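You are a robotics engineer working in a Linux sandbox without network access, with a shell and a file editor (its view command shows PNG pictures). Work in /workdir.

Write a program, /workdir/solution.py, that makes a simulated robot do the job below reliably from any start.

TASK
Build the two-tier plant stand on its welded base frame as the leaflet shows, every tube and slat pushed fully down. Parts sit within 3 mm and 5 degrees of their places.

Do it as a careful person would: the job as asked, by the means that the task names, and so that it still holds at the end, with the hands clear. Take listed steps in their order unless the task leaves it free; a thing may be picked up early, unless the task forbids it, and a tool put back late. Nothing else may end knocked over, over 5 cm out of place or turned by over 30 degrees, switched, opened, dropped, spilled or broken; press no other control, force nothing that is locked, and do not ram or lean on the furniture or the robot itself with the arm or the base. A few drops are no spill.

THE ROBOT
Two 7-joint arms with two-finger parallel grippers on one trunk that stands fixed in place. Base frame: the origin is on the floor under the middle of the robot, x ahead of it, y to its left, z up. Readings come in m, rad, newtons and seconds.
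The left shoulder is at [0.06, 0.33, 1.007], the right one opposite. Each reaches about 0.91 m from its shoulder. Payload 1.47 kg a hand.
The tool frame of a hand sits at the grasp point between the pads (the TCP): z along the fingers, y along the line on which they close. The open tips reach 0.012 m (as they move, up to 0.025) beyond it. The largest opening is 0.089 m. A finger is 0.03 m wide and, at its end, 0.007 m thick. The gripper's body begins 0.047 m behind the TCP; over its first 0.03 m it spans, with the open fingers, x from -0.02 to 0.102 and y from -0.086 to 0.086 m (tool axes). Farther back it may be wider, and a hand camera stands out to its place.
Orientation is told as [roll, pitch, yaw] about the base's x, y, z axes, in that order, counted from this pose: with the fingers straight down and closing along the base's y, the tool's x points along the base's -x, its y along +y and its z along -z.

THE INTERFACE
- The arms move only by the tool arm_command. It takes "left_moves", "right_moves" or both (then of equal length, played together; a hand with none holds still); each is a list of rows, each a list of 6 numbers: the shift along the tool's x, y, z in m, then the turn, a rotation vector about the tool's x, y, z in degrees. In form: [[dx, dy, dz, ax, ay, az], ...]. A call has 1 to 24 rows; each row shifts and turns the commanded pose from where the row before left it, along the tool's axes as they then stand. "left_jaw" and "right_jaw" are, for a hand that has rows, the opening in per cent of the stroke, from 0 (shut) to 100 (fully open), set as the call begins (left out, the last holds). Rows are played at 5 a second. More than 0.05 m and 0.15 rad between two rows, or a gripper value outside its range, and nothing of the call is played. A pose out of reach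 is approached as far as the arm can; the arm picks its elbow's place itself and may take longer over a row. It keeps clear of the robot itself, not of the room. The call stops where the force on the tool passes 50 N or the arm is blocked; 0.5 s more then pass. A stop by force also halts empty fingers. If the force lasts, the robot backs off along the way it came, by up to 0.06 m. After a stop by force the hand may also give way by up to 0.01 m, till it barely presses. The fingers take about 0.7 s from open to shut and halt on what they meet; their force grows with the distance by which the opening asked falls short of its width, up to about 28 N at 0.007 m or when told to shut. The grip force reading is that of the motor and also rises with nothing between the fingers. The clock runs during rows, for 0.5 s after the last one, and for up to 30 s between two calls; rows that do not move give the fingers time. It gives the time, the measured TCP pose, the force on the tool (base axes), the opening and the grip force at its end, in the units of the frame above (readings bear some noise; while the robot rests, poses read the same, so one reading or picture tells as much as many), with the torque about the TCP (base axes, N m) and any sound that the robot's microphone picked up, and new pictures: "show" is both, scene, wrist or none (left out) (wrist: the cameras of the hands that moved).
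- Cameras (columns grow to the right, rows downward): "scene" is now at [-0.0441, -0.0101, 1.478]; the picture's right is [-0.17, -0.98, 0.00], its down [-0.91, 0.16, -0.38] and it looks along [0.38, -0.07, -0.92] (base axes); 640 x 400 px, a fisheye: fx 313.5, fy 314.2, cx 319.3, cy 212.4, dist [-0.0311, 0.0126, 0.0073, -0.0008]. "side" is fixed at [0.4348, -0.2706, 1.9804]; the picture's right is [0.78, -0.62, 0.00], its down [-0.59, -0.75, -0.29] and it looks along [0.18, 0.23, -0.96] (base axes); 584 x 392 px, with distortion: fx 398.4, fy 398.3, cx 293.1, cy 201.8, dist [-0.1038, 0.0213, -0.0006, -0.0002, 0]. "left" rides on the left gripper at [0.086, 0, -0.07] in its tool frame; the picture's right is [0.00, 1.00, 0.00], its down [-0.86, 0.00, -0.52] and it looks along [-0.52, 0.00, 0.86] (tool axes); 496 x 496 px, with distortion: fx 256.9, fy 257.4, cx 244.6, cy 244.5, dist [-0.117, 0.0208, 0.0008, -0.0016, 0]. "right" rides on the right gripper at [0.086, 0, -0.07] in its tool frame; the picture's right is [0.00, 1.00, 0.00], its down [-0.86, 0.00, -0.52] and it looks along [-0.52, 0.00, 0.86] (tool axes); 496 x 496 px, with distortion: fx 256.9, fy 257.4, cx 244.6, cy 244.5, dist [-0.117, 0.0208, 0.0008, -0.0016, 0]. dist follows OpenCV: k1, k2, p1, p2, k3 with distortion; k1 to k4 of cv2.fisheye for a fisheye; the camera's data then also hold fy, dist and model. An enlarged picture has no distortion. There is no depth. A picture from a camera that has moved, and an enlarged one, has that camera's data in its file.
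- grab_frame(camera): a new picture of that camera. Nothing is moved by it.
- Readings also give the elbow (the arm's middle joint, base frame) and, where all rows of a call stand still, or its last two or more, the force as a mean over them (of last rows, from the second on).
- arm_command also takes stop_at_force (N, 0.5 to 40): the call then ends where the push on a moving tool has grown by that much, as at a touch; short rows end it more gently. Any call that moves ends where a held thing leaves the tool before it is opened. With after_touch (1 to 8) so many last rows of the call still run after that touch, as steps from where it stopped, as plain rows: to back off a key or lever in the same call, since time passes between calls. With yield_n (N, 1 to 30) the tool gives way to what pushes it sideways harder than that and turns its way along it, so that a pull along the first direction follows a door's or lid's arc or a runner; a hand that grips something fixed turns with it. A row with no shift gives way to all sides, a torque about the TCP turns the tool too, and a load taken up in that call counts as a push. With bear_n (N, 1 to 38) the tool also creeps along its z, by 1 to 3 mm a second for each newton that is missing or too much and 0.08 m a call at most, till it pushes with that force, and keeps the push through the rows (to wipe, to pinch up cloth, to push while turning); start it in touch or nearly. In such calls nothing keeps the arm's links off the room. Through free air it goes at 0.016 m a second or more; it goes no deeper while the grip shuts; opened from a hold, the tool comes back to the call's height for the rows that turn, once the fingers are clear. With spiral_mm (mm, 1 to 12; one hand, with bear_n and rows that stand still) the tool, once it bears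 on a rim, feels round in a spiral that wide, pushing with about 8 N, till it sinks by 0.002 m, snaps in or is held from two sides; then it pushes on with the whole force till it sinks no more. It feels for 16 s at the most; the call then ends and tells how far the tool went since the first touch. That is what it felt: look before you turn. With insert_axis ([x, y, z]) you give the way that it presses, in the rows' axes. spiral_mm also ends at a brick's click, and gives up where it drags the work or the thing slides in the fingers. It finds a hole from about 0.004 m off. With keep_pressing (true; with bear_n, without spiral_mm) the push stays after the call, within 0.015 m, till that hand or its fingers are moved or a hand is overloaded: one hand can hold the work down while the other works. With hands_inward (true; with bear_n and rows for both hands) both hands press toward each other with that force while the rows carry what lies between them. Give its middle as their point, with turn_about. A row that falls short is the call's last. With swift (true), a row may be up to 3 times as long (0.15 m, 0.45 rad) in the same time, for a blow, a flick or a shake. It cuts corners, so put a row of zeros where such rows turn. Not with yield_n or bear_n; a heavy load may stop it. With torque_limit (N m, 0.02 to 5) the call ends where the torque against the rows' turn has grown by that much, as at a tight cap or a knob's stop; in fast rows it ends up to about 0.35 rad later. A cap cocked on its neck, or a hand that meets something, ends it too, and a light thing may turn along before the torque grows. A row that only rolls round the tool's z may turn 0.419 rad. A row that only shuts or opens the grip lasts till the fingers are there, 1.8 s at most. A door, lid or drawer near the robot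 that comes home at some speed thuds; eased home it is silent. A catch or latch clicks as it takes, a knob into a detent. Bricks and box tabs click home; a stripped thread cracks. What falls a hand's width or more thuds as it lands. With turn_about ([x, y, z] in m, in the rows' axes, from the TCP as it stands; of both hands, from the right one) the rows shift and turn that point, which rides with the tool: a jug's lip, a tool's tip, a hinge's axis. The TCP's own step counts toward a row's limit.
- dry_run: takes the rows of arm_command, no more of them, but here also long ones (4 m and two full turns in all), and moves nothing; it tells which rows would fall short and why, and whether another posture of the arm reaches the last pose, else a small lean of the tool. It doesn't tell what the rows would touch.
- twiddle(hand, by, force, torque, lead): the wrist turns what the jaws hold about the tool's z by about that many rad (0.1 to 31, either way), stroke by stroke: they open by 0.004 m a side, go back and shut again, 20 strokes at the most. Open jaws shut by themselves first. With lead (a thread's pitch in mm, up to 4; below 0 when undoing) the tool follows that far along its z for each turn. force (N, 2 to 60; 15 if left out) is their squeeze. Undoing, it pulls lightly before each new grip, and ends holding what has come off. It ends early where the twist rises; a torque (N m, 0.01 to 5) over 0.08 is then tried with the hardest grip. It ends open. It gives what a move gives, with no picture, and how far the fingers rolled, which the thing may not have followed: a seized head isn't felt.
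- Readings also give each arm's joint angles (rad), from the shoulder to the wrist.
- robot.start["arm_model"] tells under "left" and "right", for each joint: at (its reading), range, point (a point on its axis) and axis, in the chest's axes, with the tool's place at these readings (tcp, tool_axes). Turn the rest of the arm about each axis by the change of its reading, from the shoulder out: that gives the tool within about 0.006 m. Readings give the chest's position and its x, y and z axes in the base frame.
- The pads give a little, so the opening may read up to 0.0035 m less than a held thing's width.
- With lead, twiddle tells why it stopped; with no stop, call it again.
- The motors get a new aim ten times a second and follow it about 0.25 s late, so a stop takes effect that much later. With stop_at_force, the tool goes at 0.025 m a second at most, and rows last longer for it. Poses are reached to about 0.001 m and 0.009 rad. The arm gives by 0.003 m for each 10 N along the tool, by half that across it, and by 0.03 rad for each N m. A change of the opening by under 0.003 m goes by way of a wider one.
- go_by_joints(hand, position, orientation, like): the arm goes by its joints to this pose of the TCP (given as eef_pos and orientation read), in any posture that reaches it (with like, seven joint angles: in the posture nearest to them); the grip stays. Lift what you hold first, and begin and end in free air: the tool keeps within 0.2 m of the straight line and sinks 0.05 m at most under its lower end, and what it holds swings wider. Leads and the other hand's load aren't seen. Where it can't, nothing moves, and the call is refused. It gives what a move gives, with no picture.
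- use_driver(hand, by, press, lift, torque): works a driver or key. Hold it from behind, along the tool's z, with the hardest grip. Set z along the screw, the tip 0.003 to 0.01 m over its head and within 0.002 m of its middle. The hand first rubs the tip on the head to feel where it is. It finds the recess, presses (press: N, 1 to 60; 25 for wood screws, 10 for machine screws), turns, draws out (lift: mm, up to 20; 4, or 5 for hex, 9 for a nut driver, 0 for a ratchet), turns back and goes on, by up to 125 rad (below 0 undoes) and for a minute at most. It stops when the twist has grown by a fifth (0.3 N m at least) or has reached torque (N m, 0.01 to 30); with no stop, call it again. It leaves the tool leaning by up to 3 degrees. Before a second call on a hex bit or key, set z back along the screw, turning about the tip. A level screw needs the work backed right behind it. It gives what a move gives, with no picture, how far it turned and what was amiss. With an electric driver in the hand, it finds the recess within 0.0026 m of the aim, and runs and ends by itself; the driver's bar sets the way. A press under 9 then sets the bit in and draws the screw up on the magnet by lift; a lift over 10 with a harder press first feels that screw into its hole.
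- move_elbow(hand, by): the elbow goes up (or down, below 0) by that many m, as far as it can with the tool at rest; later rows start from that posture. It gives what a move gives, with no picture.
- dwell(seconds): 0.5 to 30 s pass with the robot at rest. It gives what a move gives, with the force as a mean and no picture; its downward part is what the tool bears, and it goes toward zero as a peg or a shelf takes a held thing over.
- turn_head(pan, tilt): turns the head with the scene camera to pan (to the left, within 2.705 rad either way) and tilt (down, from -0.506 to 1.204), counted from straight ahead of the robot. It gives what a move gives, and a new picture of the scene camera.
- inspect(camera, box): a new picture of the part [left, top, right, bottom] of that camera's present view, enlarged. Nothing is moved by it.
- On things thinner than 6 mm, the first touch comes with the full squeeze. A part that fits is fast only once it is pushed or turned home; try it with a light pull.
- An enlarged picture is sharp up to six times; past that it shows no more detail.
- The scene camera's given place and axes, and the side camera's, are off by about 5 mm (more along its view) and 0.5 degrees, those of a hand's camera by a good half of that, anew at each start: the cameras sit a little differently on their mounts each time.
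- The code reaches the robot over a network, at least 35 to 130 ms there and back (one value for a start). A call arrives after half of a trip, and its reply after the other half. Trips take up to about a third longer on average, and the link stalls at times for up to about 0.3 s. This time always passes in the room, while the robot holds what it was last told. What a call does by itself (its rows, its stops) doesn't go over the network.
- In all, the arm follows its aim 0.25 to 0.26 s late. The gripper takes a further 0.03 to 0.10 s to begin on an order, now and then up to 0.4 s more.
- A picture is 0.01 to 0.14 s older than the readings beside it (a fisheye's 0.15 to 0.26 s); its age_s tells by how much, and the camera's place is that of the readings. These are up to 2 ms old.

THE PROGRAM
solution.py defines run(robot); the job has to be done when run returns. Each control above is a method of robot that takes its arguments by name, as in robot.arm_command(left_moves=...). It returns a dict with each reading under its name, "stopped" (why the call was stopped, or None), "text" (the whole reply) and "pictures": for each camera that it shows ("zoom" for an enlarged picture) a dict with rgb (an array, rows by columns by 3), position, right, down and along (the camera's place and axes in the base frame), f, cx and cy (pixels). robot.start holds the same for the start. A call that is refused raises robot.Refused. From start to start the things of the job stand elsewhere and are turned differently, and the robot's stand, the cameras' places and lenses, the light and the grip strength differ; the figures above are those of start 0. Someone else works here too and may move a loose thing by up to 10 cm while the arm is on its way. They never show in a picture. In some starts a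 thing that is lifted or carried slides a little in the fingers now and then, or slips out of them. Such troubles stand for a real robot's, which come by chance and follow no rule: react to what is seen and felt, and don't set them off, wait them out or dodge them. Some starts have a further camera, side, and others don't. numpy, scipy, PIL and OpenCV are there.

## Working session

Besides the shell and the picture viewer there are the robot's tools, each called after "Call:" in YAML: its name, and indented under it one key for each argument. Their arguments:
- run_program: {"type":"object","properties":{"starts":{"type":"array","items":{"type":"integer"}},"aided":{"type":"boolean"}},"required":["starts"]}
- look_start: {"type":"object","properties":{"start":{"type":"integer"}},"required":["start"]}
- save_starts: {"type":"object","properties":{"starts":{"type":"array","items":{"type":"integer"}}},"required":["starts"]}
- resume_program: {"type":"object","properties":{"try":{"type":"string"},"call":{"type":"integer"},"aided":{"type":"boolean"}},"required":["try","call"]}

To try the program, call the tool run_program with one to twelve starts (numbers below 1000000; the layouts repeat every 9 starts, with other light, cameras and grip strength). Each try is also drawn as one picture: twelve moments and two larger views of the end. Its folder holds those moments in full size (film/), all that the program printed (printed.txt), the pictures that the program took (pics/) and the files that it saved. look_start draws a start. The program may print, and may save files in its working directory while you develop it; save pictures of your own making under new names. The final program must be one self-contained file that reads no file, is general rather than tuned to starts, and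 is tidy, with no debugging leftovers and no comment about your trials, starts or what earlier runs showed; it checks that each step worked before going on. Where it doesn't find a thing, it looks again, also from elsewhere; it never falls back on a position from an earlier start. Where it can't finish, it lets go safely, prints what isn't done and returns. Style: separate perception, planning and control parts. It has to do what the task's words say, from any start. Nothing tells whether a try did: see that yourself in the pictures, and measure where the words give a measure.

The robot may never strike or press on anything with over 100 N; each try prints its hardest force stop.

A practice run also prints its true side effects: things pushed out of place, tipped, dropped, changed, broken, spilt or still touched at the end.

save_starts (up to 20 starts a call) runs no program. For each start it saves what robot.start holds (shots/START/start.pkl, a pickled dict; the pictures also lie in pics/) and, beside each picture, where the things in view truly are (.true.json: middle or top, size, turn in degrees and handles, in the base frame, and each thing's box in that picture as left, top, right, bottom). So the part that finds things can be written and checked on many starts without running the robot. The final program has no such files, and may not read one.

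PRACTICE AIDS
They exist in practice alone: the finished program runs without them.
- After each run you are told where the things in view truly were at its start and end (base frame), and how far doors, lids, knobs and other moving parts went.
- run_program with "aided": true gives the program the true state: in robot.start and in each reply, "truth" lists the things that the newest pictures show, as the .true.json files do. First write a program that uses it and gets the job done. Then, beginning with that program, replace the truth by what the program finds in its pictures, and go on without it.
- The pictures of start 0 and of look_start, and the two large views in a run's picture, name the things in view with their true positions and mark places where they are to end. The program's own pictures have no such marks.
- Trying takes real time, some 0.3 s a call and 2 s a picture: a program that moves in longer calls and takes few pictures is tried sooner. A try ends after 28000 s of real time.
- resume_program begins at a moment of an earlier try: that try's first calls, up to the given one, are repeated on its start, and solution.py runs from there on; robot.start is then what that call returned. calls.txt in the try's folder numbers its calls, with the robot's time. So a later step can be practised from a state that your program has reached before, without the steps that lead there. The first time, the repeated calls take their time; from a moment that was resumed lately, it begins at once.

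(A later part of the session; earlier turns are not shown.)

```bash
cd /workdir && sed -n 1,420p solution.py
```

```text
"""Builds the two-tier plant stand: lower slats, uprights, top rails, top slats.

The file has five parts: models of the things, perception (finding and fitting those models in the pictures of the
hand cameras), planning (grasps, reach and clearance), control (moving one arm) and the job that ties them together.
Poses are 4 x 4 matrices in the robot's base frame; lengths are in metres.
"""
from collections import namedtuple
from contextlib import ExitStack, contextmanager
from functools import cache
from itertools import islice, pairwise, product

import cv2
import numpy as np
from scipy.ndimage import gaussian_filter1d, map_coordinates, maximum_filter, maximum_filter1d
from scipy.optimize import least_squares
from scipy.sparse.csgraph import dijkstra
from scipy.spatial import KDTree
from scipy.spatial.transform import Rotation

# ======================================================================================================================
# Geometry
# ======================================================================================================================

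X, Y, Z = np.eye(3)
DEGREE = np.pi / 180


def shift(x=0.0, y=0.0, z=0.0):
    pose = np.eye(4)
    pose[:3, 3] = x, y, z
    return pose


def motion(twist):
    """The pose given by a shift (first three numbers) and a rotation vector (last three)."""
    pose = shift(*twist[:3])
    pose[:3, :3] = cv2.Rodrigues(np.array(twist[3:], float))[0]
    return pose


def twist_of(pose):
    return np.r_[pose[:3, 3], Rotation.from_matrix(pose[:3, :3]).as_rotvec()]


def turn(axis, degrees):
    return motion(np.r_[0, 0, 0, axis * degrees * DEGREE])


def inverse(pose):
    return np.linalg.inv(pose)


def apply(pose, points):
    return points @ pose[:3, :3].T + pose[:3, 3]


def unit(vectors):
    return vectors / np.maximum(np.linalg.norm(vectors, axis=-1, keepdims=True), 1e-12)


def gap(a, b):
    """Distance and angle between two poses."""
    twist = twist_of(inverse(a) @ b)
    return np.linalg.norm(twist[:3]), np.linalg.norm(twist[3:])


def between(a, b, share):
    return a @ motion(share * twist_of(inverse(a) @ b))


def hand_pose(position, heading, lean):
    """A tool pose whose fingers lean from straight down toward the heading, with the camera on that side."""
    return shift(*position) @ turn(Z, heading) @ turn(Y, -lean) @ turn(X, 180)


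# ======================================================================================================================
# Models
# ======================================================================================================================

PAINT, WOOD, STEEL, TABLE, HAND, NOTHING = range(6)


def box(centre, size, material, bevel=0.0):
    return np.r_[centre, np.array(size) / 2, material, bevel]


class Shape:
    """A rigid thing made of boxes. A part's x runs along its length, from the middle of its first box."""

    def __init__(self, name, boxes, symmetries=(np.eye(4),)):
        self.name = name
        self.boxes = np.array(boxes)
        self.symmetries = list(symmetries)
        self.half = self.boxes[0, 3:6]
        self.material = int(self.boxes[0, 6])
        self.radius = np.linalg.norm(np.abs(self.boxes[:, :3]) + self.boxes[:, 3:6], axis=1).max()


class Body:
    """A shape at a pose."""

    def __init__(self, shape, pose):
        self.shape, self.pose = shape, pose

    @property
    def position(self):
        return self.pose[:3, 3]


def distances(points, bodies):
    """How far each point is from the nearest of the bodies; below zero inside one."""
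    least = np.full(len(points), np.inf)
    for body in bodies:
        local = body.pose[:3, :3].T @ (points - body.position).T
        for solid in body.shape.boxes:
            beyond = np.abs(local - solid[:3, None]) - solid[3:6, None]
            least = np.minimum(least, np.linalg.norm(np.maximum(beyond, 0), axis=0) + np.minimum(beyond.max(0), 0))
    return least


def surface_points(shape, spacing):
    """Points all over the faces of a shape's boxes; on big boxes they lie farther apart."""
    points = []
    for solid in shape.boxes:
        counts = np.ceil(2 * solid[3:6] / max(spacing, solid[3:6].min() * 0.5)).astype(int) + 1
        lattice = np.array(list(product(*(np.linspace(-1, 1, count) for count in counts))))
        points.append(solid[:3] + lattice[np.abs(lattice).max(1) == 1] * solid[3:6])
    return np.vstack(points)


@cache
def part_points(shape):
    return surface_points(shape, 0.008)


def lowered(body, height):
    """The body's pose when it is moved up or down until its lowest point is at that height."""
    boxes = body.shape.boxes
    lowest = (apply(body.pose, boxes[:, :3])[:, 2] - boxes[:, 3:6] @ np.abs(body.pose[2, :3])).min()
    return shift(z=height - lowest) @ body.pose


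class Slot:
    """A part's place on the frame, and how deep it goes onto its pins or plugs there."""

    def __init__(self, name, shape, pose, depth):
        self.name, self.shape, self.pose, self.depth = name, shape, pose, depth


SIDES = (1, -1)
HALF_TURNS = [np.eye(4), turn(Z, 180)]
QUARTER_TURNS = [flip @ turn(X, roll) for flip in HALF_TURNS for roll in (0, 180, 90, 270)]
CORNER_X, CORNER_Y, BAR, BEVEL, WALL = 0.08, 0.1, 0.02, 0.0015, 0.0015
PIN, PLUG, HOLE_RADIUS = (0.008, 0.008, 0.012), (0.016, 0.016, 0.024), 0.0048
LOWER_PINS, UPPER_PINS = (0.046, 0.0, -0.046), (0.069, 0.023, -0.023, -0.069)
LOWER_DECK, UPPER_DECK = 0.024, 0.164

SLAT = Shape("slat", [box((0, 0, 0), (0.226, 0.03, 0.015), WOOD)],
             [flip @ turn(X, roll) for flip in HALF_TURNS for roll in (0, 180)])
TUBE = Shape("upright", [box((0, 0, 0), (0.12, BAR, BAR), PAINT)], QUARTER_TURNS)
RAIL = Shape("top rail", [box((0, 0, 0), (0.18, BAR, BAR), PAINT, BEVEL)]
             + [box((side * CORNER_X, 0, -0.022), PLUG, STEEL) for side in SIDES]
             + [box((x, 0, 0.016), PIN, STEEL) for x in UPPER_PINS], HALF_TURNS)
FRAME = Shape("base frame", [box((0, side * CORNER_Y, 0.014), (0.18, BAR, BAR), PAINT, BEVEL) for side in SIDES]
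              + [box((side * CORNER_X, 0, 0.014), (BAR, 0.18, BAR), PAINT, BEVEL) for side in SIDES]
              + [box((a * CORNER_X, b * CORNER_Y, 0.036), PLUG, STEEL) for a, b in product(SIDES, SIDES)]
              + [box((x, side * CORNER_Y, 0.03), PIN, STEEL) for x, side in product(LOWER_PINS, SIDES)], HALF_TURNS)
HOLDER = Shape("parts holder", [box((0, 0, 0.004), (0.28, 0.116, 0.008), WOOD)]
               + [box((x, side * 0.032, 0.015), (0.014, 0.014, 0.014), WOOD)
                  for x, side in product((-0.121, -0.069), SIDES)]
               + [box((0.047 + a * CORNER_X, b * 0.032 + c * 0.012, 0.015), (0.024, 0.006, 0.014), WOOD)
                  for a, b, c in product(SIDES, SIDES, SIDES)], HALF_TURNS)

PARTS = (RAIL, TUBE, SLAT)

# Where the holder keeps the uprights and rails.
POCKETS = ([(TUBE, shift(x, side * 0.032, 0.068) @ turn(Y, -90)) for x, side in product((-0.121, -0.069), SIDES)]
           + [(RAIL, shift(0.047, side * 0.032, 0.042)) for side in SIDES])

# The leaflet's steps in their order.
STEPS = [[Slot(f"lower slat {i + 1}", SLAT, shift(x, 0, LOWER_DECK + SLAT.half[2]) @ turn(Z, 90), PIN[2])
          for i, x in enumerate(LOWER_PINS)],
         [Slot(f"upright {i + 1}", TUBE, shift(a * CORNER_X, b * CORNER_Y, LOWER_DECK + 0.06) @ turn(Y, -90), PLUG[2])
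          for i, (a, b) in enumerate(product(SIDES, SIDES))],
         [Slot(f"top rail {i + 1}", RAIL, shift(0, side * CORNER_Y, UPPER_DECK - BAR / 2), PLUG[2])
          for i, side in enumerate(SIDES)],
         [Slot(f"top slat {i + 1}", SLAT, shift(x, 0, UPPER_DECK + SLAT.half[2]) @ turn(Z, 90), PIN[2])
          for i, x in enumerate(UPPER_PINS)]]
SLOTS = [slot for step in STEPS for slot in step]


@cache
def borne_by(slot):
    """The later parts that sit on this one."""
    return [other for other in SLOTS[SLOTS.index(slot) + 1:]
            if distances(apply(other.pose, part_points(other.shape)), [Body(slot.shape, slot.pose)]).min() < 0.002]


HANDS = ("left", "right")
STROKE, FINGER_REACH, FINGER_HALF_WIDTH = 0.089, 0.025, 0.015


def gripper_shape(opening, camera=True):
    """The gripper in its tool frame: fingers, links, housing and, if asked for, wrist and camera."""
    spans = [(-0.022, 0.03, -0.057, 0.057, -0.15, -0.045)]
    for side in SIDES:
        for half_width, thickness, back, front in ((FINGER_HALF_WIDTH, 0.007, -0.025, FINGER_REACH),
                                                   (0.01, 0.013, -0.025, 0.011),
                                                   (0.013, 0.021, -0.036, -0.014), (0.013, 0.034, -0.045, -0.027),
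                                                   (0.009, 0.049, -0.075, -0.036)):
            inner, outer = sorted((side * opening / 2, side * (opening / 2 + thickness)))
            spans.append((-half_width, half_width, inner, outer, back, front))
    if camera:
        spans += [(0.03, 0.102, -0.023, 0.023, -0.11, -0.047), (-0.05, 0.05, -0.05, 0.05, -0.29, -0.11)]
    corners = [(np.array(span[::2]), np.array(span[1::2])) for span in spans]
    return Shape("gripper", [box((low + high) / 2, high - low, HAND) for low, high in corners])


# The part of the room that the program works in: about the height at which it looks for the table top, and how far
# to the sides and ahead the arms go.
WORK_HEIGHT, WORK_FRONT, WORK_BACK, WORK_SIDE = 0.74, 0.46, 1.0, 0.6


class Scene:
    """What is known of the things on the table."""

    def __init__(self):
        self.height, self.front = WORK_HEIGHT, WORK_FRONT
        self.frame = self.holder = None
        self.seated = []
        self.loose = []

    def table(self):
        size = (1.0, 2 * WORK_SIDE, 0.04)
        return Body(Shape("table", [box((0, 0, 0), size, TABLE)]), shift(self.front + 0.5, 0, self.height - 0.02))

    def bounds(self):
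        """The walls at the sides, and the back of the table, where the leaflet stands."""
        walls = [box((0.7, side * (WORK_SIDE + 0.1), 1), (1.4, 0.2, 2), NOTHING) for side in SIDES]
        return Body(Shape("bounds", walls + [box((1.11, 0, self.height), (0.4, 0.57, 0.54), NOTHING)]), np.eye(4))

    def stand(self, slots=None):
        """The frame with the parts that sit on it and the deep shade under the lower slats, as one body."""
        boxes = [FRAME.boxes]
        for slot in self.seated if slots is None else slots:
            own = slot.shape.boxes
            boxes.append(np.c_[apply(slot.pose, own[:, :3]), own[:, 3:6] @ np.abs(slot.pose[:3, :3].T), own[:, 6:]])
            if slot in STEPS[0]:
                boxes.append(box((slot.pose[0, 3], 0, 0), (0.05, 2 * CORNER_Y, 0.001), NOTHING))
        return Body(Shape("stand", np.vstack(boxes)), self.frame.pose)

    def others(self, *left_out):
        """Table, holder and loose parts."""
        return [body for body in [self.table(), self.holder] + self.loose if body and body not in left_out]

    def bodies(self, *left_out):
        return self.others(*left_out) + ([self.stand()] if self.frame else [])

    def open_slots(self):
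        """The places still to be filled in the first unfinished step."""
        unfilled = ([slot for slot in step if slot not in self.seated] for step in STEPS)
        return next((slots for slots in unfilled if slots), [])

    def missing(self, shape):
        """How many parts of a shape are neither on the stand nor known to lie about."""
        return (sum(slot.shape is shape for slot in SLOTS if slot not in self.seated)
                - sum(part.shape is shape for part in self.loose))


# ======================================================================================================================
# Perception
# ======================================================================================================================

Fit = namedtuple("Fit", "pose quality missed support covariance")

# How far a pose may be off before a fit: shifts, then turns.
RESTING = np.array([0.002, 0.002, 0.0005, 0.2 * DEGREE, 0.2 * DEGREE, 1 * DEGREE])
NUDGED = np.array([0.006, 0.006, 0.001, 0.3 * DEGREE, 0.3 * DEGREE, 2.5 * DEGREE])
SIGHTED = np.array([0.016, 0.006, 0.001, 0.3 * DEGREE, 0.3 * DEGREE, 5 * DEGREE])
ADRIFT = np.array([0.016, 0.007, 0.008, 8 * DEGREE, 6 * DEGREE, 5 * DEGREE])
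ON_PINS = np.array([0.001, 0.001, 0.003, 1.5 * DEGREE, 1.5 * DEGREE, 0.7 * DEGREE])
GRIPPED = np.array([0.0008, 0.0005, 0.0008, 0.3 * DEGREE, 0.4 * DEGREE, 0.3 * DEGREE])
SLID = np.array([0.001, 0.0005, 0.003, 0.3 * DEGREE, 0.8 * DEGREE, 0.3 * DEGREE])
SWUNG = np.array([0.003, 0.0005, 0.004, 0.3 * DEGREE, 4 * DEGREE, 0.3 * DEGREE])
UNCALIBRATED = np.array([0.005, 0.005, 0.005, 1.5 * DEGREE, 1.5 * DEGREE, 1.5 * DEGREE])
GOOD_FIT, FAIR_FIT, SURE_FIT = 0.55, 0.65, 0.75  # qualities of a fit
CONFIRMED, REFUTED = 0.2, 0.45  # shares of its edges that are missed
GLARE = 0.15  # pixels by which the light side of an edge spills over the dark one


def cast(eye, rays, bodies):
    """For each ray from the eye: the multiple of it at which it first meets a body, and that body's material."""
    depth, material = np.full(len(rays), np.inf), np.full(len(rays), NOTHING)
    lengths = np.linalg.norm(rays, axis=1)
    for body in bodies:
        toward = body.position - eye
        ahead = np.flatnonzero(toward @ toward - (rays @ toward / lengths) ** 2 < body.shape.radius ** 2)
        if not len(ahead):
            continue
        origin = apply(inverse(body.pose), eye)
        local = body.pose[:3, :3].T @ rays[ahead].T
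        slope = 1 / np.where(np.abs(local) < 1e-9, 1e-9, local)
        steepness = np.abs(slope)
        for solid in body.shape.boxes:
            middle, half = (solid[:3] - origin)[:, None] * slope, solid[3:6, None] * steepness
            enter, leave = (middle - half).max(0), (middle + half).min(0)
            hit = (enter < leave) & (enter > 0) & (enter < depth[ahead])
            depth[ahead[hit]], material[ahead[hit]] = enter[hit], solid[6]
    return depth, material


def colour_cast(rgb):
    """A camera's colour for grey, from a picture whose upper part is mostly table and wall."""
    upper = rgb[:len(rgb) * 3 // 5].reshape(-1, 3) + 1.0
    lighter = upper[upper[:, 2] >= np.median(upper[:, 2])]
    return np.median(lighter / lighter[:, 1:2], axis=0)


class View:
    """A picture of a hand camera, with the camera's pose and the gripper that hides a part of it."""

    def __init__(self, hand, picture, tool, opening, mount, grey):
        self.hand, self.tool = hand, tool
        self.stated = shift(*picture["position"])
        axes = np.c_[picture["right"], picture["down"], picture["along"]]
        self.stated[:3, :3] = Rotation.from_matrix(axes).as_matrix()
        self.remount(mount)
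        self.lens = np.array([[picture["f"], 0, picture["cx"]], [0, picture["fy"], picture["cy"]], [0, 0, 1]])
        self.distortion = np.array(picture["dist"], float)
        self.gripper = Body(gripper_shape(opening, camera=False), tool)
        self.gripper.shape.boxes[:, 3:6] += 0.001
        rgb = (picture["rgb"] / grey).astype(np.float32)
        self.size = len(rgb)
        self.red, self.warmth = rgb[..., 0].copy(), rgb[..., 0] - rgb[..., 2]

    def remount(self, mount):
        """Corrects the stated camera pose by the error of its mount."""
        self.pose = self.stated @ motion(mount)
        self.eye = self.pose[:3, 3]

    def project(self, points):
        local = (points - self.eye) @ self.pose[:3, :3]
        depth = np.maximum(local[..., 2], 1e-3)
        x, y = local[..., 0] / depth, local[..., 1] / depth
        k1, k2, p1, p2, k3 = self.distortion
        r2 = x * x + y * y
        gain = 1 + r2 * (k1 + r2 * (k2 + r2 * k3))
        x, y = x * gain + 2 * p1 * x * y + p2 * (r2 + 2 * x * x), y * gain + p1 * (r2 + 2 * y * y) + 2 * p2 * x * y
        return np.stack([self.lens[0, 0] * x + self.lens[0, 2], self.lens[1, 1] * y + self.lens[1, 2]], -1)

    def rays(self, pixels):
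        flat = cv2.undistortPointsIter(pixels.reshape(-1, 1, 2).astype(float), self.lens, self.distortion, None, None,
                                       (cv2.TERM_CRITERIA_COUNT, 15, 0)).reshape(-1, 2)
        return unit(np.c_[flat, np.ones(len(flat))]) @ self.pose[:3, :3].T

    def contains(self, pixels, margin=4):
        return ((pixels > margin) & (pixels < self.size - 1 - margin)).all(-1)

    def likeness(self, material):
        """How much each pixel looks like bare wood or like dark paint, from 0 to 1."""
        red, warmth = cv2.blur(self.red, (3, 3)), cv2.blur(self.warmth, (3, 3))
        wood = np.clip((warmth / (red + 25) - 0.12) / 0.08, 0, 1)
        if material == WOOD:
            return wood
        around = cv2.morphologyEx(red, cv2.MORPH_CLOSE, np.ones((51, 51), np.uint8))
        return np.clip((0.83 - red / (around + 1)) / 0.18, 0, 1) * (1 - wood)


def read(image, pixels):
    return map_coordinates(image, [pixels[..., 1], pixels[..., 0]], order=1, mode="nearest")


# ---------------------------------------------------------------------------------------------------- fitting to edges

LENGTHWISE, CROSSWISE, HOLE, BORE = range(4)


@cache
def edge_points(shape):
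    """Points on the edges of a shape's long boxes and of its holes, one a row: place, normals of the two faces,
    material, bevel and kind of edge."""
    rows = []
    for solid in shape.boxes[(shape.boxes[:, 3:6].max(1) > 0.05) & (shape.boxes[:, 6] != NOTHING)]:
        centre, half = solid[:3], solid[3:6]
        for along, a, b in product(range(3), SIDES, SIDES):
            tangent, first, second = np.roll(np.eye(3), -along, axis=0) * [[1], [a], [b]]
            reach = half[along] - 0.002
            count = max(2, int(reach / (0.002 if reach > 0.02 else 0.0008)))
            corner = centre + (first + second) * half
            rows += [np.r_[corner + tangent * t, first, second, solid[6:], CROSSWISE if along else LENGTHWISE]
                     for t in np.linspace(-reach, reach, count)]
    if shape is SLAT:
        for end, side, angle in product(SIDES, SIDES, np.arange(14) * np.pi / 7):
            out = np.array([np.cos(angle), np.sin(angle), 0])
            hole = end * CORNER_Y * X + side * shape.half[2] * Z
            rows.append(np.r_[hole + HOLE_RADIUS * out, side * Z, -out, WOOD, 0, HOLE])
    if shape is TUBE:
        for end, out, t in product(SIDES, (Y, Z, -Y, -Z), np.linspace(-0.006, 0.006, 6)):
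            place = end * shape.half[0] * X + out * (BAR / 2 - WALL) + t * np.cross(X, out)
            rows.append(np.r_[place, end * X, out, PAINT, 0, BORE])
    return np.array(rows)


def visible_edges(body, edges, view, others):
    """The edge points that should show in the view, with their tangents, outward directions and kinds.

    An outline is seen against something of another look and well behind it, since shadows blur an edge close to
    the table. Wood is also seen by the rim of a face that the light from above falls on, unless the next face is lit
    as well. Two kinds are uncertain: a tube's dark bore, seen from near, and paint against the far wall."""
    turned = body.pose[:3, :3].T
    points, first, second = apply(body.pose, edges[:, :3]), edges[:, 3:6] @ turned, edges[:, 6:9] @ turned
    wood, bore = edges[:, 9] == WOOD, edges[:, 11] == BORE
    swap = ((second[:, 2] > first[:, 2]) & ~bore)[:, None]
    upper, lower = np.where(swap, second, first), np.where(swap, first, second)
    sight, distance = unit(view.eye - points), np.linalg.norm(view.eye - points, axis=1)
    upper_seen, lower_seen = (upper * sight).sum(1), (lower * sight).sum(1)
    outline = (upper_seen * lower_seen < 0) & ~bore
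    rim = (upper[:, 2] > 0.35) & (upper_seen > 0.2) & (outline | (upper[:, 2] - lower[:, 2] > 0.6))
    flank = outline & (upper_seen > 0.1) & (upper[:, 2] > -0.1)
    keep = np.select([wood, bore], [rim | flank, (upper[:, 2] > 0.7) & (upper_seen > 0.6) & (distance < 0.18)], outline)
```

```bash
cd /workdir && sed -n 420,830p solution.py
```

```text
    keep = np.select([wood, bore], [rim | flank, (upper[:, 2] > 0.7) & (upper_seen > 0.6) & (distance < 0.18)], outline)
    keep &= view.contains(view.project(points))
    points, upper, lower, sight, distance, wood, bore, outline, rim, edges = (
        column[keep] for column in (points, upper, lower, sight, distance, wood, bore, outline, rim, edges))
    tangent = np.cross(upper, lower)
    out = unit(np.cross(tangent, sight))
    out *= np.sign((out * np.where(outline[:, None], upper + lower, lower)).sum(1))[:, None]
    points = points + edges[:, 10:11] * (out - upper - lower)
    rays, aside = points - view.eye, out * distance[:, None] * 2.5 / view.lens[0, 0]
    bodies = others + [body, view.gripper]
    depth, inner = cast(view.eye, rays - 0.6 * aside, bodies)
    seen = (inner == edges[:, 9]) & ((1 - depth) * distance < np.where(wood | bore, 0.005, 0.02))
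    for side, backdrop in ((1.2, bodies), (-0.4, others)):
        depth, outer = cast(view.eye, rays + side * aside, backdrop)
        behind = (depth - 1) * distance
        sets_off_wood = ((outer != HAND) & (behind > np.where(rim, -0.003, 0.016))
                         & ((outer != WOOD) | (edges[:, 11] == HOLE) | (~outline & (behind < 0.01))))
        sets_off_paint = np.isin(outer, (TABLE, WOOD)) & (behind > np.where(lower[:, 2] < -0.7, 0.04, 0.011))
        on_wall = ~wood & np.isinf(depth) & (sight[:, 2] < 0.3)
        seen &= bore | on_wall | np.where(wood, sets_off_wood, sets_off_paint)
    return points[seen], tangent[seen], out[seen], wood[seen], np.c_[edges[:, 11] == LENGTHWISE, bore | on_wall][seen]


def edge_profiles(body, edges, views, others, pivot, offsets):
    """For each visible edge point: the picture's contrast at the offsets across it, how many pixels it moves across
    for each coordinate of a twist about the pivot, and whether it is lengthwise and whether uncertain."""
    contrasts, slopes, kinds = [np.zeros((0, len(offsets)))], [np.zeros((0, 6))], [np.zeros((0, 2), bool)]
    for view in views:
        points, tangent, out, wood, kind = visible_edges(body, edges, view, others)
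        if not len(points):
            continue
        pixels = view.project(points)
        along = unit(view.project(points + 1e-4 * tangent) - pixels)
        across = along[:, ::-1] * [1, -1]
        across *= np.sign(((view.project(points + 1e-4 * out) - pixels) * across).sum(1))[:, None]
        pull = np.stack([((view.project(points + 1e-5 * axis) - pixels) * across).sum(1) / 1e-5
                         for axis in pivot[:3, :3].T], 1)
        slopes.append(np.c_[pull, np.cross(apply(inverse(pivot), points), pull)])
        line = pixels[:, None] + (offsets + np.where(wood, GLARE, -GLARE)[:, None])[..., None] * across[:, None]
        profile = np.mean([np.where(wood[:, None], -read(view.warmth, line + side * along[:, None]),
                                    read(view.red, line + side * along[:, None])) for side in (-1, 0, 1)], axis=0)
        contrasts.append(gaussian_filter1d(profile, 1.4, axis=1, order=1) * 2)
        kinds.append(kind)
    return np.vstack(contrasts), np.vstack(slopes), np.concatenate(kinds)


def best_twist(contrast, slopes, offsets, spread):
    """Tries twists within the spread, ever more finely about the best so far and about none at all, for the one that
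    puts most edge points on an edge."""
    random = np.random.default_rng(0)
    strength = np.tanh(np.maximum(contrast, 0) / 10)
    starts = np.arange(len(slopes)) * len(offsets)
    best = unmoved = np.zeros((5, 6))
    for scale, width in ((1.2, 13), (0.4, 9), (0.15, 5), (0.06, 3)):
        parents = np.r_[best, unmoved]
        twists = np.r_[parents, random.choice(parents, 2000) + random.normal(size=(2000, 6)) * spread * scale]
        columns = np.clip(np.rint((twists @ slopes.T - offsets[0]) * 2), 0, len(offsets) - 1).astype(int)
        scores = maximum_filter1d(strength, width, axis=1).take(starts + columns).mean(1)
        best = twists[np.argsort(0.003 * ((twists / spread) ** 2).sum(1) - scores)[:20]]
    return best[0]


def nearest_edges(contrast, offsets):
    """The offset of the strongest edge on each profile, and whether there is one."""
    rows, peak = np.arange(len(contrast)), contrast[:, 1:-1].argmax(1) + 1
    left, top, right = (contrast[rows, peak + step] for step in (-1, 0, 1))
    refinement = np.clip(0.5 * (left - right) / np.minimum(left - 2 * top + right, -1e-6), -1, 1)
    return offsets[peak] + 0.5 * refinement, (top > 4) & (top >= left) & (top >= right)


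def fit(body, views, others, spread, pivot=None):
    """Fits a body's pose to its edges in the views.

    The spread tells how far the pose may be off, along and about the axes of the pivot (the base's axes at the body
    unless given). The quality is the share of edge points found, on the lengthwise or the other edges, whichever is
    worse. Missed is the share of all that should show and don't; uncertain ones needn't. The support is the
    number found. The covariance tells how well the views pin the pose down."""
    pivot = shift(*body.position) if pivot is None else pivot
    edges, local = edge_points(body.shape), inverse(pivot) @ body.pose
    twist = np.zeros(6)
    for reach in (45, 3, 2.5, 2.5):
        offsets = np.arange(-reach, reach + 0.1, 0.5)
        moved = pivot @ motion(twist)
        contrast, slopes, kinds = edge_profiles(Body(body.shape, moved @ local), edges, views, others, moved, offsets)
        if len(slopes) < 8:
            return Fit(body.pose, 0.0, 0.0, 0, np.diag(spread ** 2))
        if reach > 3:
            twist = best_twist(contrast, slopes, offsets, spread)
            continue
        found, valid = nearest_edges(contrast, offsets)
        step = np.zeros(6)
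        for tolerance in (1.5, 0.8, 0.5, 0.5):
            weights = valid / (1 + ((found - slopes @ step) / tolerance) ** 2) / 0.8 ** 2
            information = slopes.T @ (slopes * weights[:, None]) + np.diag(spread ** -2)
            step = np.linalg.solve(information, slopes.T @ (weights * found) - twist / spread ** 2)
        twist = twist + step
    matched = valid & (np.abs(found - slopes @ step) < 1.0)
    lengthwise, uncertain = kinds.T
    due = matched | ~uncertain
    quality = min(matched[group].sum() / (due[group].sum() + 2) for group in (lengthwise, ~lengthwise))
    missed = (due & ~matched).sum() / (due.sum() + 10)
    return Fit(pivot @ motion(twist) @ local, quality, missed, matched.sum(), np.linalg.inv(information))


def calibrate(views, scene):
    """The errors of the two camera mounts and the frame's pose that make all views of the frame agree."""
    fits = [(view, fit(scene.frame, [view], scene.others(), UNCALIBRATED)) for view in views]
    fits = [(view, found) for view, found in fits if found.quality > GOOD_FIT]
    if any(sum(view.hand == hand for view, _ in fits) < 2 for hand in HANDS):
        return None
    arm_noise = np.diag([0.0004] * 3 + [0.002] * 3) ** 2
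    weights = [np.linalg.inv(np.linalg.cholesky(found.covariance + arm_noise)) for _, found in fits]

    def unpack(numbers):
        mounts = dict(zip(HANDS, numbers[:12].reshape(2, 6)))
        return mounts, scene.frame.pose @ motion(np.r_[numbers[12:15], 0, 0, numbers[15]])

    def misfit(numbers):
        mounts, frame = unpack(numbers)
        parts = [mount / ([0.003] * 3 + [0.005] * 3) for mount in mounts.values()]
        for (view, found), weight in zip(fits, weights):
            seen = view.stated @ motion(mounts[view.hand]) @ inverse(view.pose) @ found.pose
            parts.append(weight @ np.r_[seen[:3, 3] - frame[:3, 3], twist_of(seen @ inverse(frame))[3:]])
        return np.concatenate(parts)

    return unpack(least_squares(misfit, np.zeros(16), x_scale=0.001, loss="soft_l1", f_scale=2).x)


# ----------------------------------------------------------------------------------------------------------- searching

class Hull:
    """The space over the table that looks like a material in every view, though no known body explains it."""

    CELL = 0.004

    def __init__(self, material, views, scene, known):
        self.corner = np.array([WORK_FRONT, -WORK_SIDE, scene.height - 0.02])
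        size = np.ceil(np.array([WORK_BACK - WORK_FRONT, 2 * WORK_SIDE, 0.23]) / self.CELL).astype(int)
        self.cells = np.zeros(size, np.float32)
        maps = [self.votes(material, view, known) for view in views]
        plane = np.indices(size[:2]).reshape(2, -1).T
        for level in range(1, size[2] - 1):
            points = self.corner + np.c_[plane, np.full(len(plane), level)] * self.CELL
            least, voters = np.ones(len(points)), np.zeros(len(points))
            for view, (vote, depth) in zip(views, maps):
                alive = np.flatnonzero(least > 0)
                pixels = view.project(points[alive])
                shown = view.contains(pixels)
                alive, (column, row) = alive[shown], np.rint(pixels[shown] / 2).astype(int).T
                in_sight = np.linalg.norm(points[alive] - view.eye, axis=1) < depth[row, column]
                counts = in_sight & (vote[row, column] >= 0)
                alive = alive[counts]
                least[alive] = np.minimum(least[alive], vote[row, column][counts])
                voters[alive] += 1
            self.cells[1:-1, 1:-1, level] = (least * np.minimum(voters / 2, 1)).reshape(size[:2])[1:-1, 1:-1]

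    @staticmethod
    def votes(material, view, known):
        """At half size: each pixel's vote for the material (below zero for none), and how far its ray is free."""
        side = view.size // 2
        pixels = np.indices((side, side)).reshape(2, -1).T[:, ::-1] * 2.0
        depth, seen = (a.reshape(side, side) for a in cast(view.eye, view.rays(pixels), known + [view.gripper]))
        rival = PAINT if material == WOOD else WOOD
        vote, like_rival = view.likeness(material)[::2, ::2], view.likeness(rival)[::2, ::2]
        explained = np.isin(seen, (material, HAND, NOTHING) if material == PAINT else (material, HAND))
        explained = cv2.dilate(explained.astype(np.uint8), np.ones((3, 3), np.uint8)) > 0
        vote[(explained & (vote > 0.3)) | ((like_rival > 0.5) & (seen != rival))] = -1
        return vote, depth + np.where(seen == TABLE, 0.03, 0.004)

    def at(self, points):
        index = np.clip(np.rint((points - self.corner) / self.CELL).astype(int), 0, np.array(self.cells.shape) - 1)
        return self.cells[index[..., 0], index[..., 1], index[..., 2]]

    def filled(self):
        return self.corner + np.argwhere(self.cells > 0.4) * self.CELL

    def clear_around(self, body, margin=0.008):
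        index = np.argwhere(self.cells > 0)
        near = index[distances(self.corner + index * self.CELL, [body]) < margin]
        self.cells[tuple(near.T)] = 0


def footprint(shape):
    """Points well inside and just outside the outline of a shape, at the height of its first box."""
    random = np.random.default_rng(0)
    reach = (np.abs(shape.boxes[:, :2]) + shape.boxes[:, 3:5]).max(0) + 0.015
    points = np.c_[random.uniform(-reach, reach, (1500, 2)), np.full(1500, shape.boxes[0, 2])]
    columns = shape.boxes[shape.boxes[:, 6] == shape.material] * [1, 1, 1, 1, 1, 99, 1, 1]
    depth = distances(points, [Body(Shape(shape.name, columns), np.eye(4))])
    return points[(depth < -0.004) & (depth > -0.016)][:40], points[(depth > 0.005) & (depth < 0.012)][:40]


def best_match(shape, hull, heights=None):
    """The pose at which the shape fills the hull best, and its score: lying level between two heights of its first
    box, or else at any height and slope."""
    random = np.random.default_rng(0)
    inside, outside = footprint(shape)

    def scores(turned, places):
        filled, spilled = (hull.at(places[:, None] + points @ turned.T).mean(1) for points in (inside, outside))
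        return filled - spilled

    seeds = hull.filled()
    level = heights is not None
    if level:
        seeds = seeds[(seeds[:, 2] >= heights[0]) & (seeds[:, 2] <= heights[1])]
    if not len(seeds):
        return None, 0.0
    seeds = random.permutation(seeds)[:1200]
    anchor = shape.boxes[0, :3]
    slopes = [0] if level else [0, *range(8, 40, 10), *range(-8, -40, -10), 50, -50, 65, -65, 78, -78, 90]
    best, best_score = None, -1.0
    for yaw, slope in product(range(0, 180, 5 if level else 8), slopes):
        turned = (turn(Z, yaw) @ turn(Y, slope))[:3, :3]
        found = scores(turned, seeds - turned @ anchor)
        if found.max() > best_score:
            best, best_score = (seeds[found.argmax()] - turned @ anchor, yaw, slope), found.max()
    for _ in range(60):
        place, yaw, slope = best
        yaw, slope = yaw + random.normal(0, 1.5), slope + (0 if level else random.normal(0, 2))
        turned = (turn(Z, yaw) @ turn(Y, slope))[:3, :3]
        places = place + random.normal(size=(40, 3)) * [0.008, 0.003, 0 if level else 0.003] @ turned.T
        found = scores(turned, places)
        if found.max() > best_score:
            best, best_score = (places[found.argmax()], yaw, slope), found.max()
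    return shift(*best[0]) @ turn(Z, best[1]) @ turn(Y, best[2]), best_score


def plug_contrast(rail, views, others):
    """How clearly the pictures show something at a rail's pins and plugs."""
    steel = Shape("plugs", rail.shape.boxes[rail.shape.boxes[:, 6] == STEEL])
    points = apply(rail.pose, surface_points(steel, 0.003))
    contrast = [0.0]
    for view in views:
        _, material = cast(view.eye, points - view.eye, others + [rail, view.gripper])
        pixels = view.project(points)
        shown = view.contains(pixels) & (material == STEEL)
        slope = np.hypot(*np.gradient(cv2.GaussianBlur(view.red, (0, 0), 0.8)))
        contrast += list(read(slope, pixels[shown]))
    return np.mean(contrast)


def rested(body, others):
    """The pose at which a body, let down from a little higher, comes to rest; its own if there is none close by."""
    drops, points = np.arange(-0.014, 0.04, 0.002), apply(body.pose, part_points(body.shape))
    room = distances((points - drops[:, None, None] * Z).reshape(-1, 3), others).reshape(len(drops), -1).min(1)
    first = np.argmax(room < -0.001)
    return shift(z=-drops[first - 1]) @ body.pose if first else body.pose


def identify(shape, pose, level, views, scene):
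    """Tries the ways in which a part may lie about a rough pose of its long axis; the best Fit. One that misses no
    edge is fair even where the part's ends don't show."""
    others = scene.bodies()
    if level:
        spread, rolls = SIGHTED, (0,) if shape is TUBE else (0, 90)
        guesses = [lowered(Body(shape, pose @ turn(X, roll)), scene.height) for roll in rolls]
    else:
        spread, guesses = ADRIFT, [pose @ turn(X, roll) for roll in range(0, 180 if shape is SLAT else 90, 30)]
        guesses += [rested(Body(shape, guess), others) for guess in guesses[::3]]

    def refit(guess, share):
        found = fit(Body(shape, guess), views, others, spread * share, levelled(guess, guess[2, 3]) if level else guess)
        flawless = found.missed < 0.05 and found.support > 60
        return found._replace(quality=max(found.quality, FAIR_FIT * flawless))

    def merit(found):
        square = np.abs(found.pose[2, :3]).max() > 0.995
        return found.quality > GOOD_FIT and can_lie(Body(shape, found.pose), scene), found.quality + 0.2 * square

    best = max((refit(refit(guess, 1).pose, 0.4) for guess in guesses), key=merit)
    best = max(best, refit(best.pose, 0.25), key=merit)
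    if shape is RAIL:
        poses = [best.pose @ turn(X, roll) for roll in (0, 90, 180, 270)]
        poses = [pose for pose in poses if lowered(Body(RAIL, pose), scene.height)[2, 3] < pose[2, 3] + 0.005] or poses
        best = best._replace(pose=max(poses, key=lambda pose: plug_contrast(Body(RAIL, pose), views, others)))
    return best


def facing_away(pose):
    """Of the two poses that a half turn makes alike, the one whose x points away from the robot."""
    return pose if pose[0, 0] >= 0 else pose @ HALF_TURNS[1]


def levelled(pose, height):
    return shift(pose[0, 3], pose[1, 3], height) @ turn(Z, np.arctan2(pose[1, 0], pose[0, 0]) / DEGREE)


def first_sight(views, scene):
    """The frame's pose while the table's height and the camera mounts are known only roughly, or None."""
    pose, score = best_match(FRAME, Hull(PAINT, views, scene, scene.others()), scene.height + np.array([-0.01, 0.04]))
    if score < 0.5:
        return None
    for spread in (UNCALIBRATED * [1, 1, 2.5, 0.2, 0.2, 2], UNCALIBRATED * [0.5, 0.5, 1, 0.2, 0.2, 0.5]):
        scene.height = min(scene.height, pose[2, 3])
        pose = fit(Body(FRAME, pose), views, scene.others(), spread).pose
    scene.height = pose[2, 3]
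    return facing_away(levelled(pose, scene.height))


def table_front(views, scene):
    """Where the light table top ends toward the robot."""
    xs, ys = np.arange(WORK_FRONT - 0.04, WORK_FRONT + 0.16, 0.002), np.linspace(-0.45, 0.45, 19)
    points = np.array([(x, y, scene.height) for y in ys for x in xs])
    rises = []
    for view in views:
        pixels = view.project(points)
        free = view.contains(pixels) & np.isinf(cast(view.eye, points - view.eye, [view.gripper])[0])
        light, free = np.log(read(view.red, pixels) + 10).reshape(len(ys), -1), free.reshape(len(ys), -1)
        rises.append(np.where(free[:, 4:] & free[:, :-4], light[:, 4:] - light[:, :-4], 0))
    return xs[2 + np.mean(rises, axis=(0, 1)).argmax()]


def update_stand(views, scene, others, spread=RESTING):
    """Fits the stand where it was last seen, and takes the new pose if the views are good enough; the Fit."""
    found = fit(scene.stand(), views, others, spread)
    if found.quality > GOOD_FIT:
        scene.frame.pose = levelled(found.pose, scene.height)
    return found


def search_stand(views, scene):
    hull = Hull(PAINT, views, scene, [scene.table()])
    pose, _ = best_match(FRAME, hull, scene.height + np.array([0.01, 0.02]))
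    if pose is None:
        return False
    last = scene.frame.pose
    scene.frame.pose = levelled(min((pose @ half for half in HALF_TURNS), key=lambda p: gap(p, last)[1]), scene.height)
    if update_stand(views, scene, scene.others(), NUDGED).quality > GOOD_FIT:
        return True
    scene.frame.pose = last
    return False


def parts_in_pockets(holder, views, scene):
    """The uprights and rails that stand in the holder at this pose and aren't known yet."""
    expected = [Body(shape, holder.pose @ pocket) for shape, pocket in POCKETS if scene.missing(shape) > 0]
    expected = [part for part in expected if all(gap(part.pose, known.pose)[0] > 0.015 for known in scene.loose)]
    around = scene.bodies(scene.holder) + [holder]
    fits = [(part, fit(part, views, around + [other for other in expected if other is not part], RESTING))
            for part in expected]
    return [Body(part.shape, found.pose) for part, found in fits if found.quality > GOOD_FIT]


def update_holder(views, scene):
    """Finds the holder, where it was or anywhere, and what it holds."""
    found = scene.holder and fit(scene.holder, views, scene.bodies(scene.holder), NUDGED)
    if found and found.missed < REFUTED:
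        holders = [Body(HOLDER, levelled(found.pose, scene.height))]
    else:
        last, scene.holder = scene.holder, None
        hull = Hull(WOOD, views, scene, scene.bodies())
        pose, score = best_match(HOLDER, hull, scene.height + np.array([0.002, 0.01]))
        if score < 0.5:
            scene.holder = last
            return
        pose = fit(Body(HOLDER, levelled(pose, scene.height)), views, scene.bodies(), NUDGED).pose
        holders = [Body(HOLDER, levelled(pose, scene.height) @ half) for half in HALF_TURNS]
        holders.sort(key=lambda holder: gap(holder.pose, last.pose)[1] if last else 0)
    scene.holder, parts = max(((holder, parts_in_pockets(holder, views, scene)) for holder in holders),
                              key=lambda choice: len(choice[1]))
    scene.loose += parts


def can_lie(part, scene):
    """Whether a part at this pose would stay out of everything else that is known, and rest on something. Its ends
    may hold a peg or a plug."""
    points, core = part_points(part.shape), np.linspace(X, -X, 20) * (part.shape.half[0] - 0.03)
    points = points[np.abs(points[:, 1:]).max(1) >= part.shape.half[1:].min()]
    room = distances(apply(part.pose, points), scene.bodies())
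    if room.min() < -0.004 or distances(apply(part.pose, core), scene.bodies()).min() < 0:
        return False
    touching = points[room < 0.005, 0]
    return len(touching) > 0 and (abs(part.pose[2, 0]) > 0.8 or (touching.min() < 0.01 and touching.max() > -0.01))


def search_parts(shape, views, scene):
    """Looks for the missing parts of a shape: first lying level on the table, then in any attitude. Doubtful finds
    are taken only where sure ones don't make up the number."""
    if scene.missing(shape) <= 0:
        return
    hull, doubtful = Hull(shape.material, views, scene, scene.bodies()), []
    hull.clear_around(scene.table(), 0.006)
    hull.clear_around(scene.bounds(), 0.02)
    hull.clear_around(scene.stand(), 0.002)
    cells = hull.cells
    for height in [0.012] + [0.036] * (shape is RAIL) + [None]:
        hull.cells, level, failures = cells.copy(), height is not None, 0
        for part in scene.loose:
            hull.clear_around(part, 0.004)
        while scene.missing(shape) > 0 and failures < (3 if level else 5):
            pose, score = best_match(shape, hull, scene.height + height + np.array([-0.002, 0.002]) if level else None)
            if score < 0.25:
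                break
            hull.clear_around(Body(shape, pose))
            found = identify(shape, pose, level, views, scene)
            if found.quality > SURE_FIT and can_lie(Body(shape, found.pose), scene):
                scene.loose.append(Body(shape, found.pose))
            else:
                doubtful += [found] if found.quality > GOOD_FIT else []
                failures += 1
    for found in sorted(doubtful, key=lambda found: -found.quality):
        if scene.missing(shape) > 0 and can_lie(Body(shape, found.pose), scene):
            scene.loose.append(Body(shape, found.pose))


def misplacement(slot, views, scene):
    """Fits a part at its place on the stand: the Fit, and how far the worse of its ends is from there."""
    place = Body(slot.shape, scene.frame.pose @ slot.pose)
    others = scene.others() + [scene.stand([other for other in scene.seated if other is not slot])]
    found = fit(place, views, others, ON_PINS)
```

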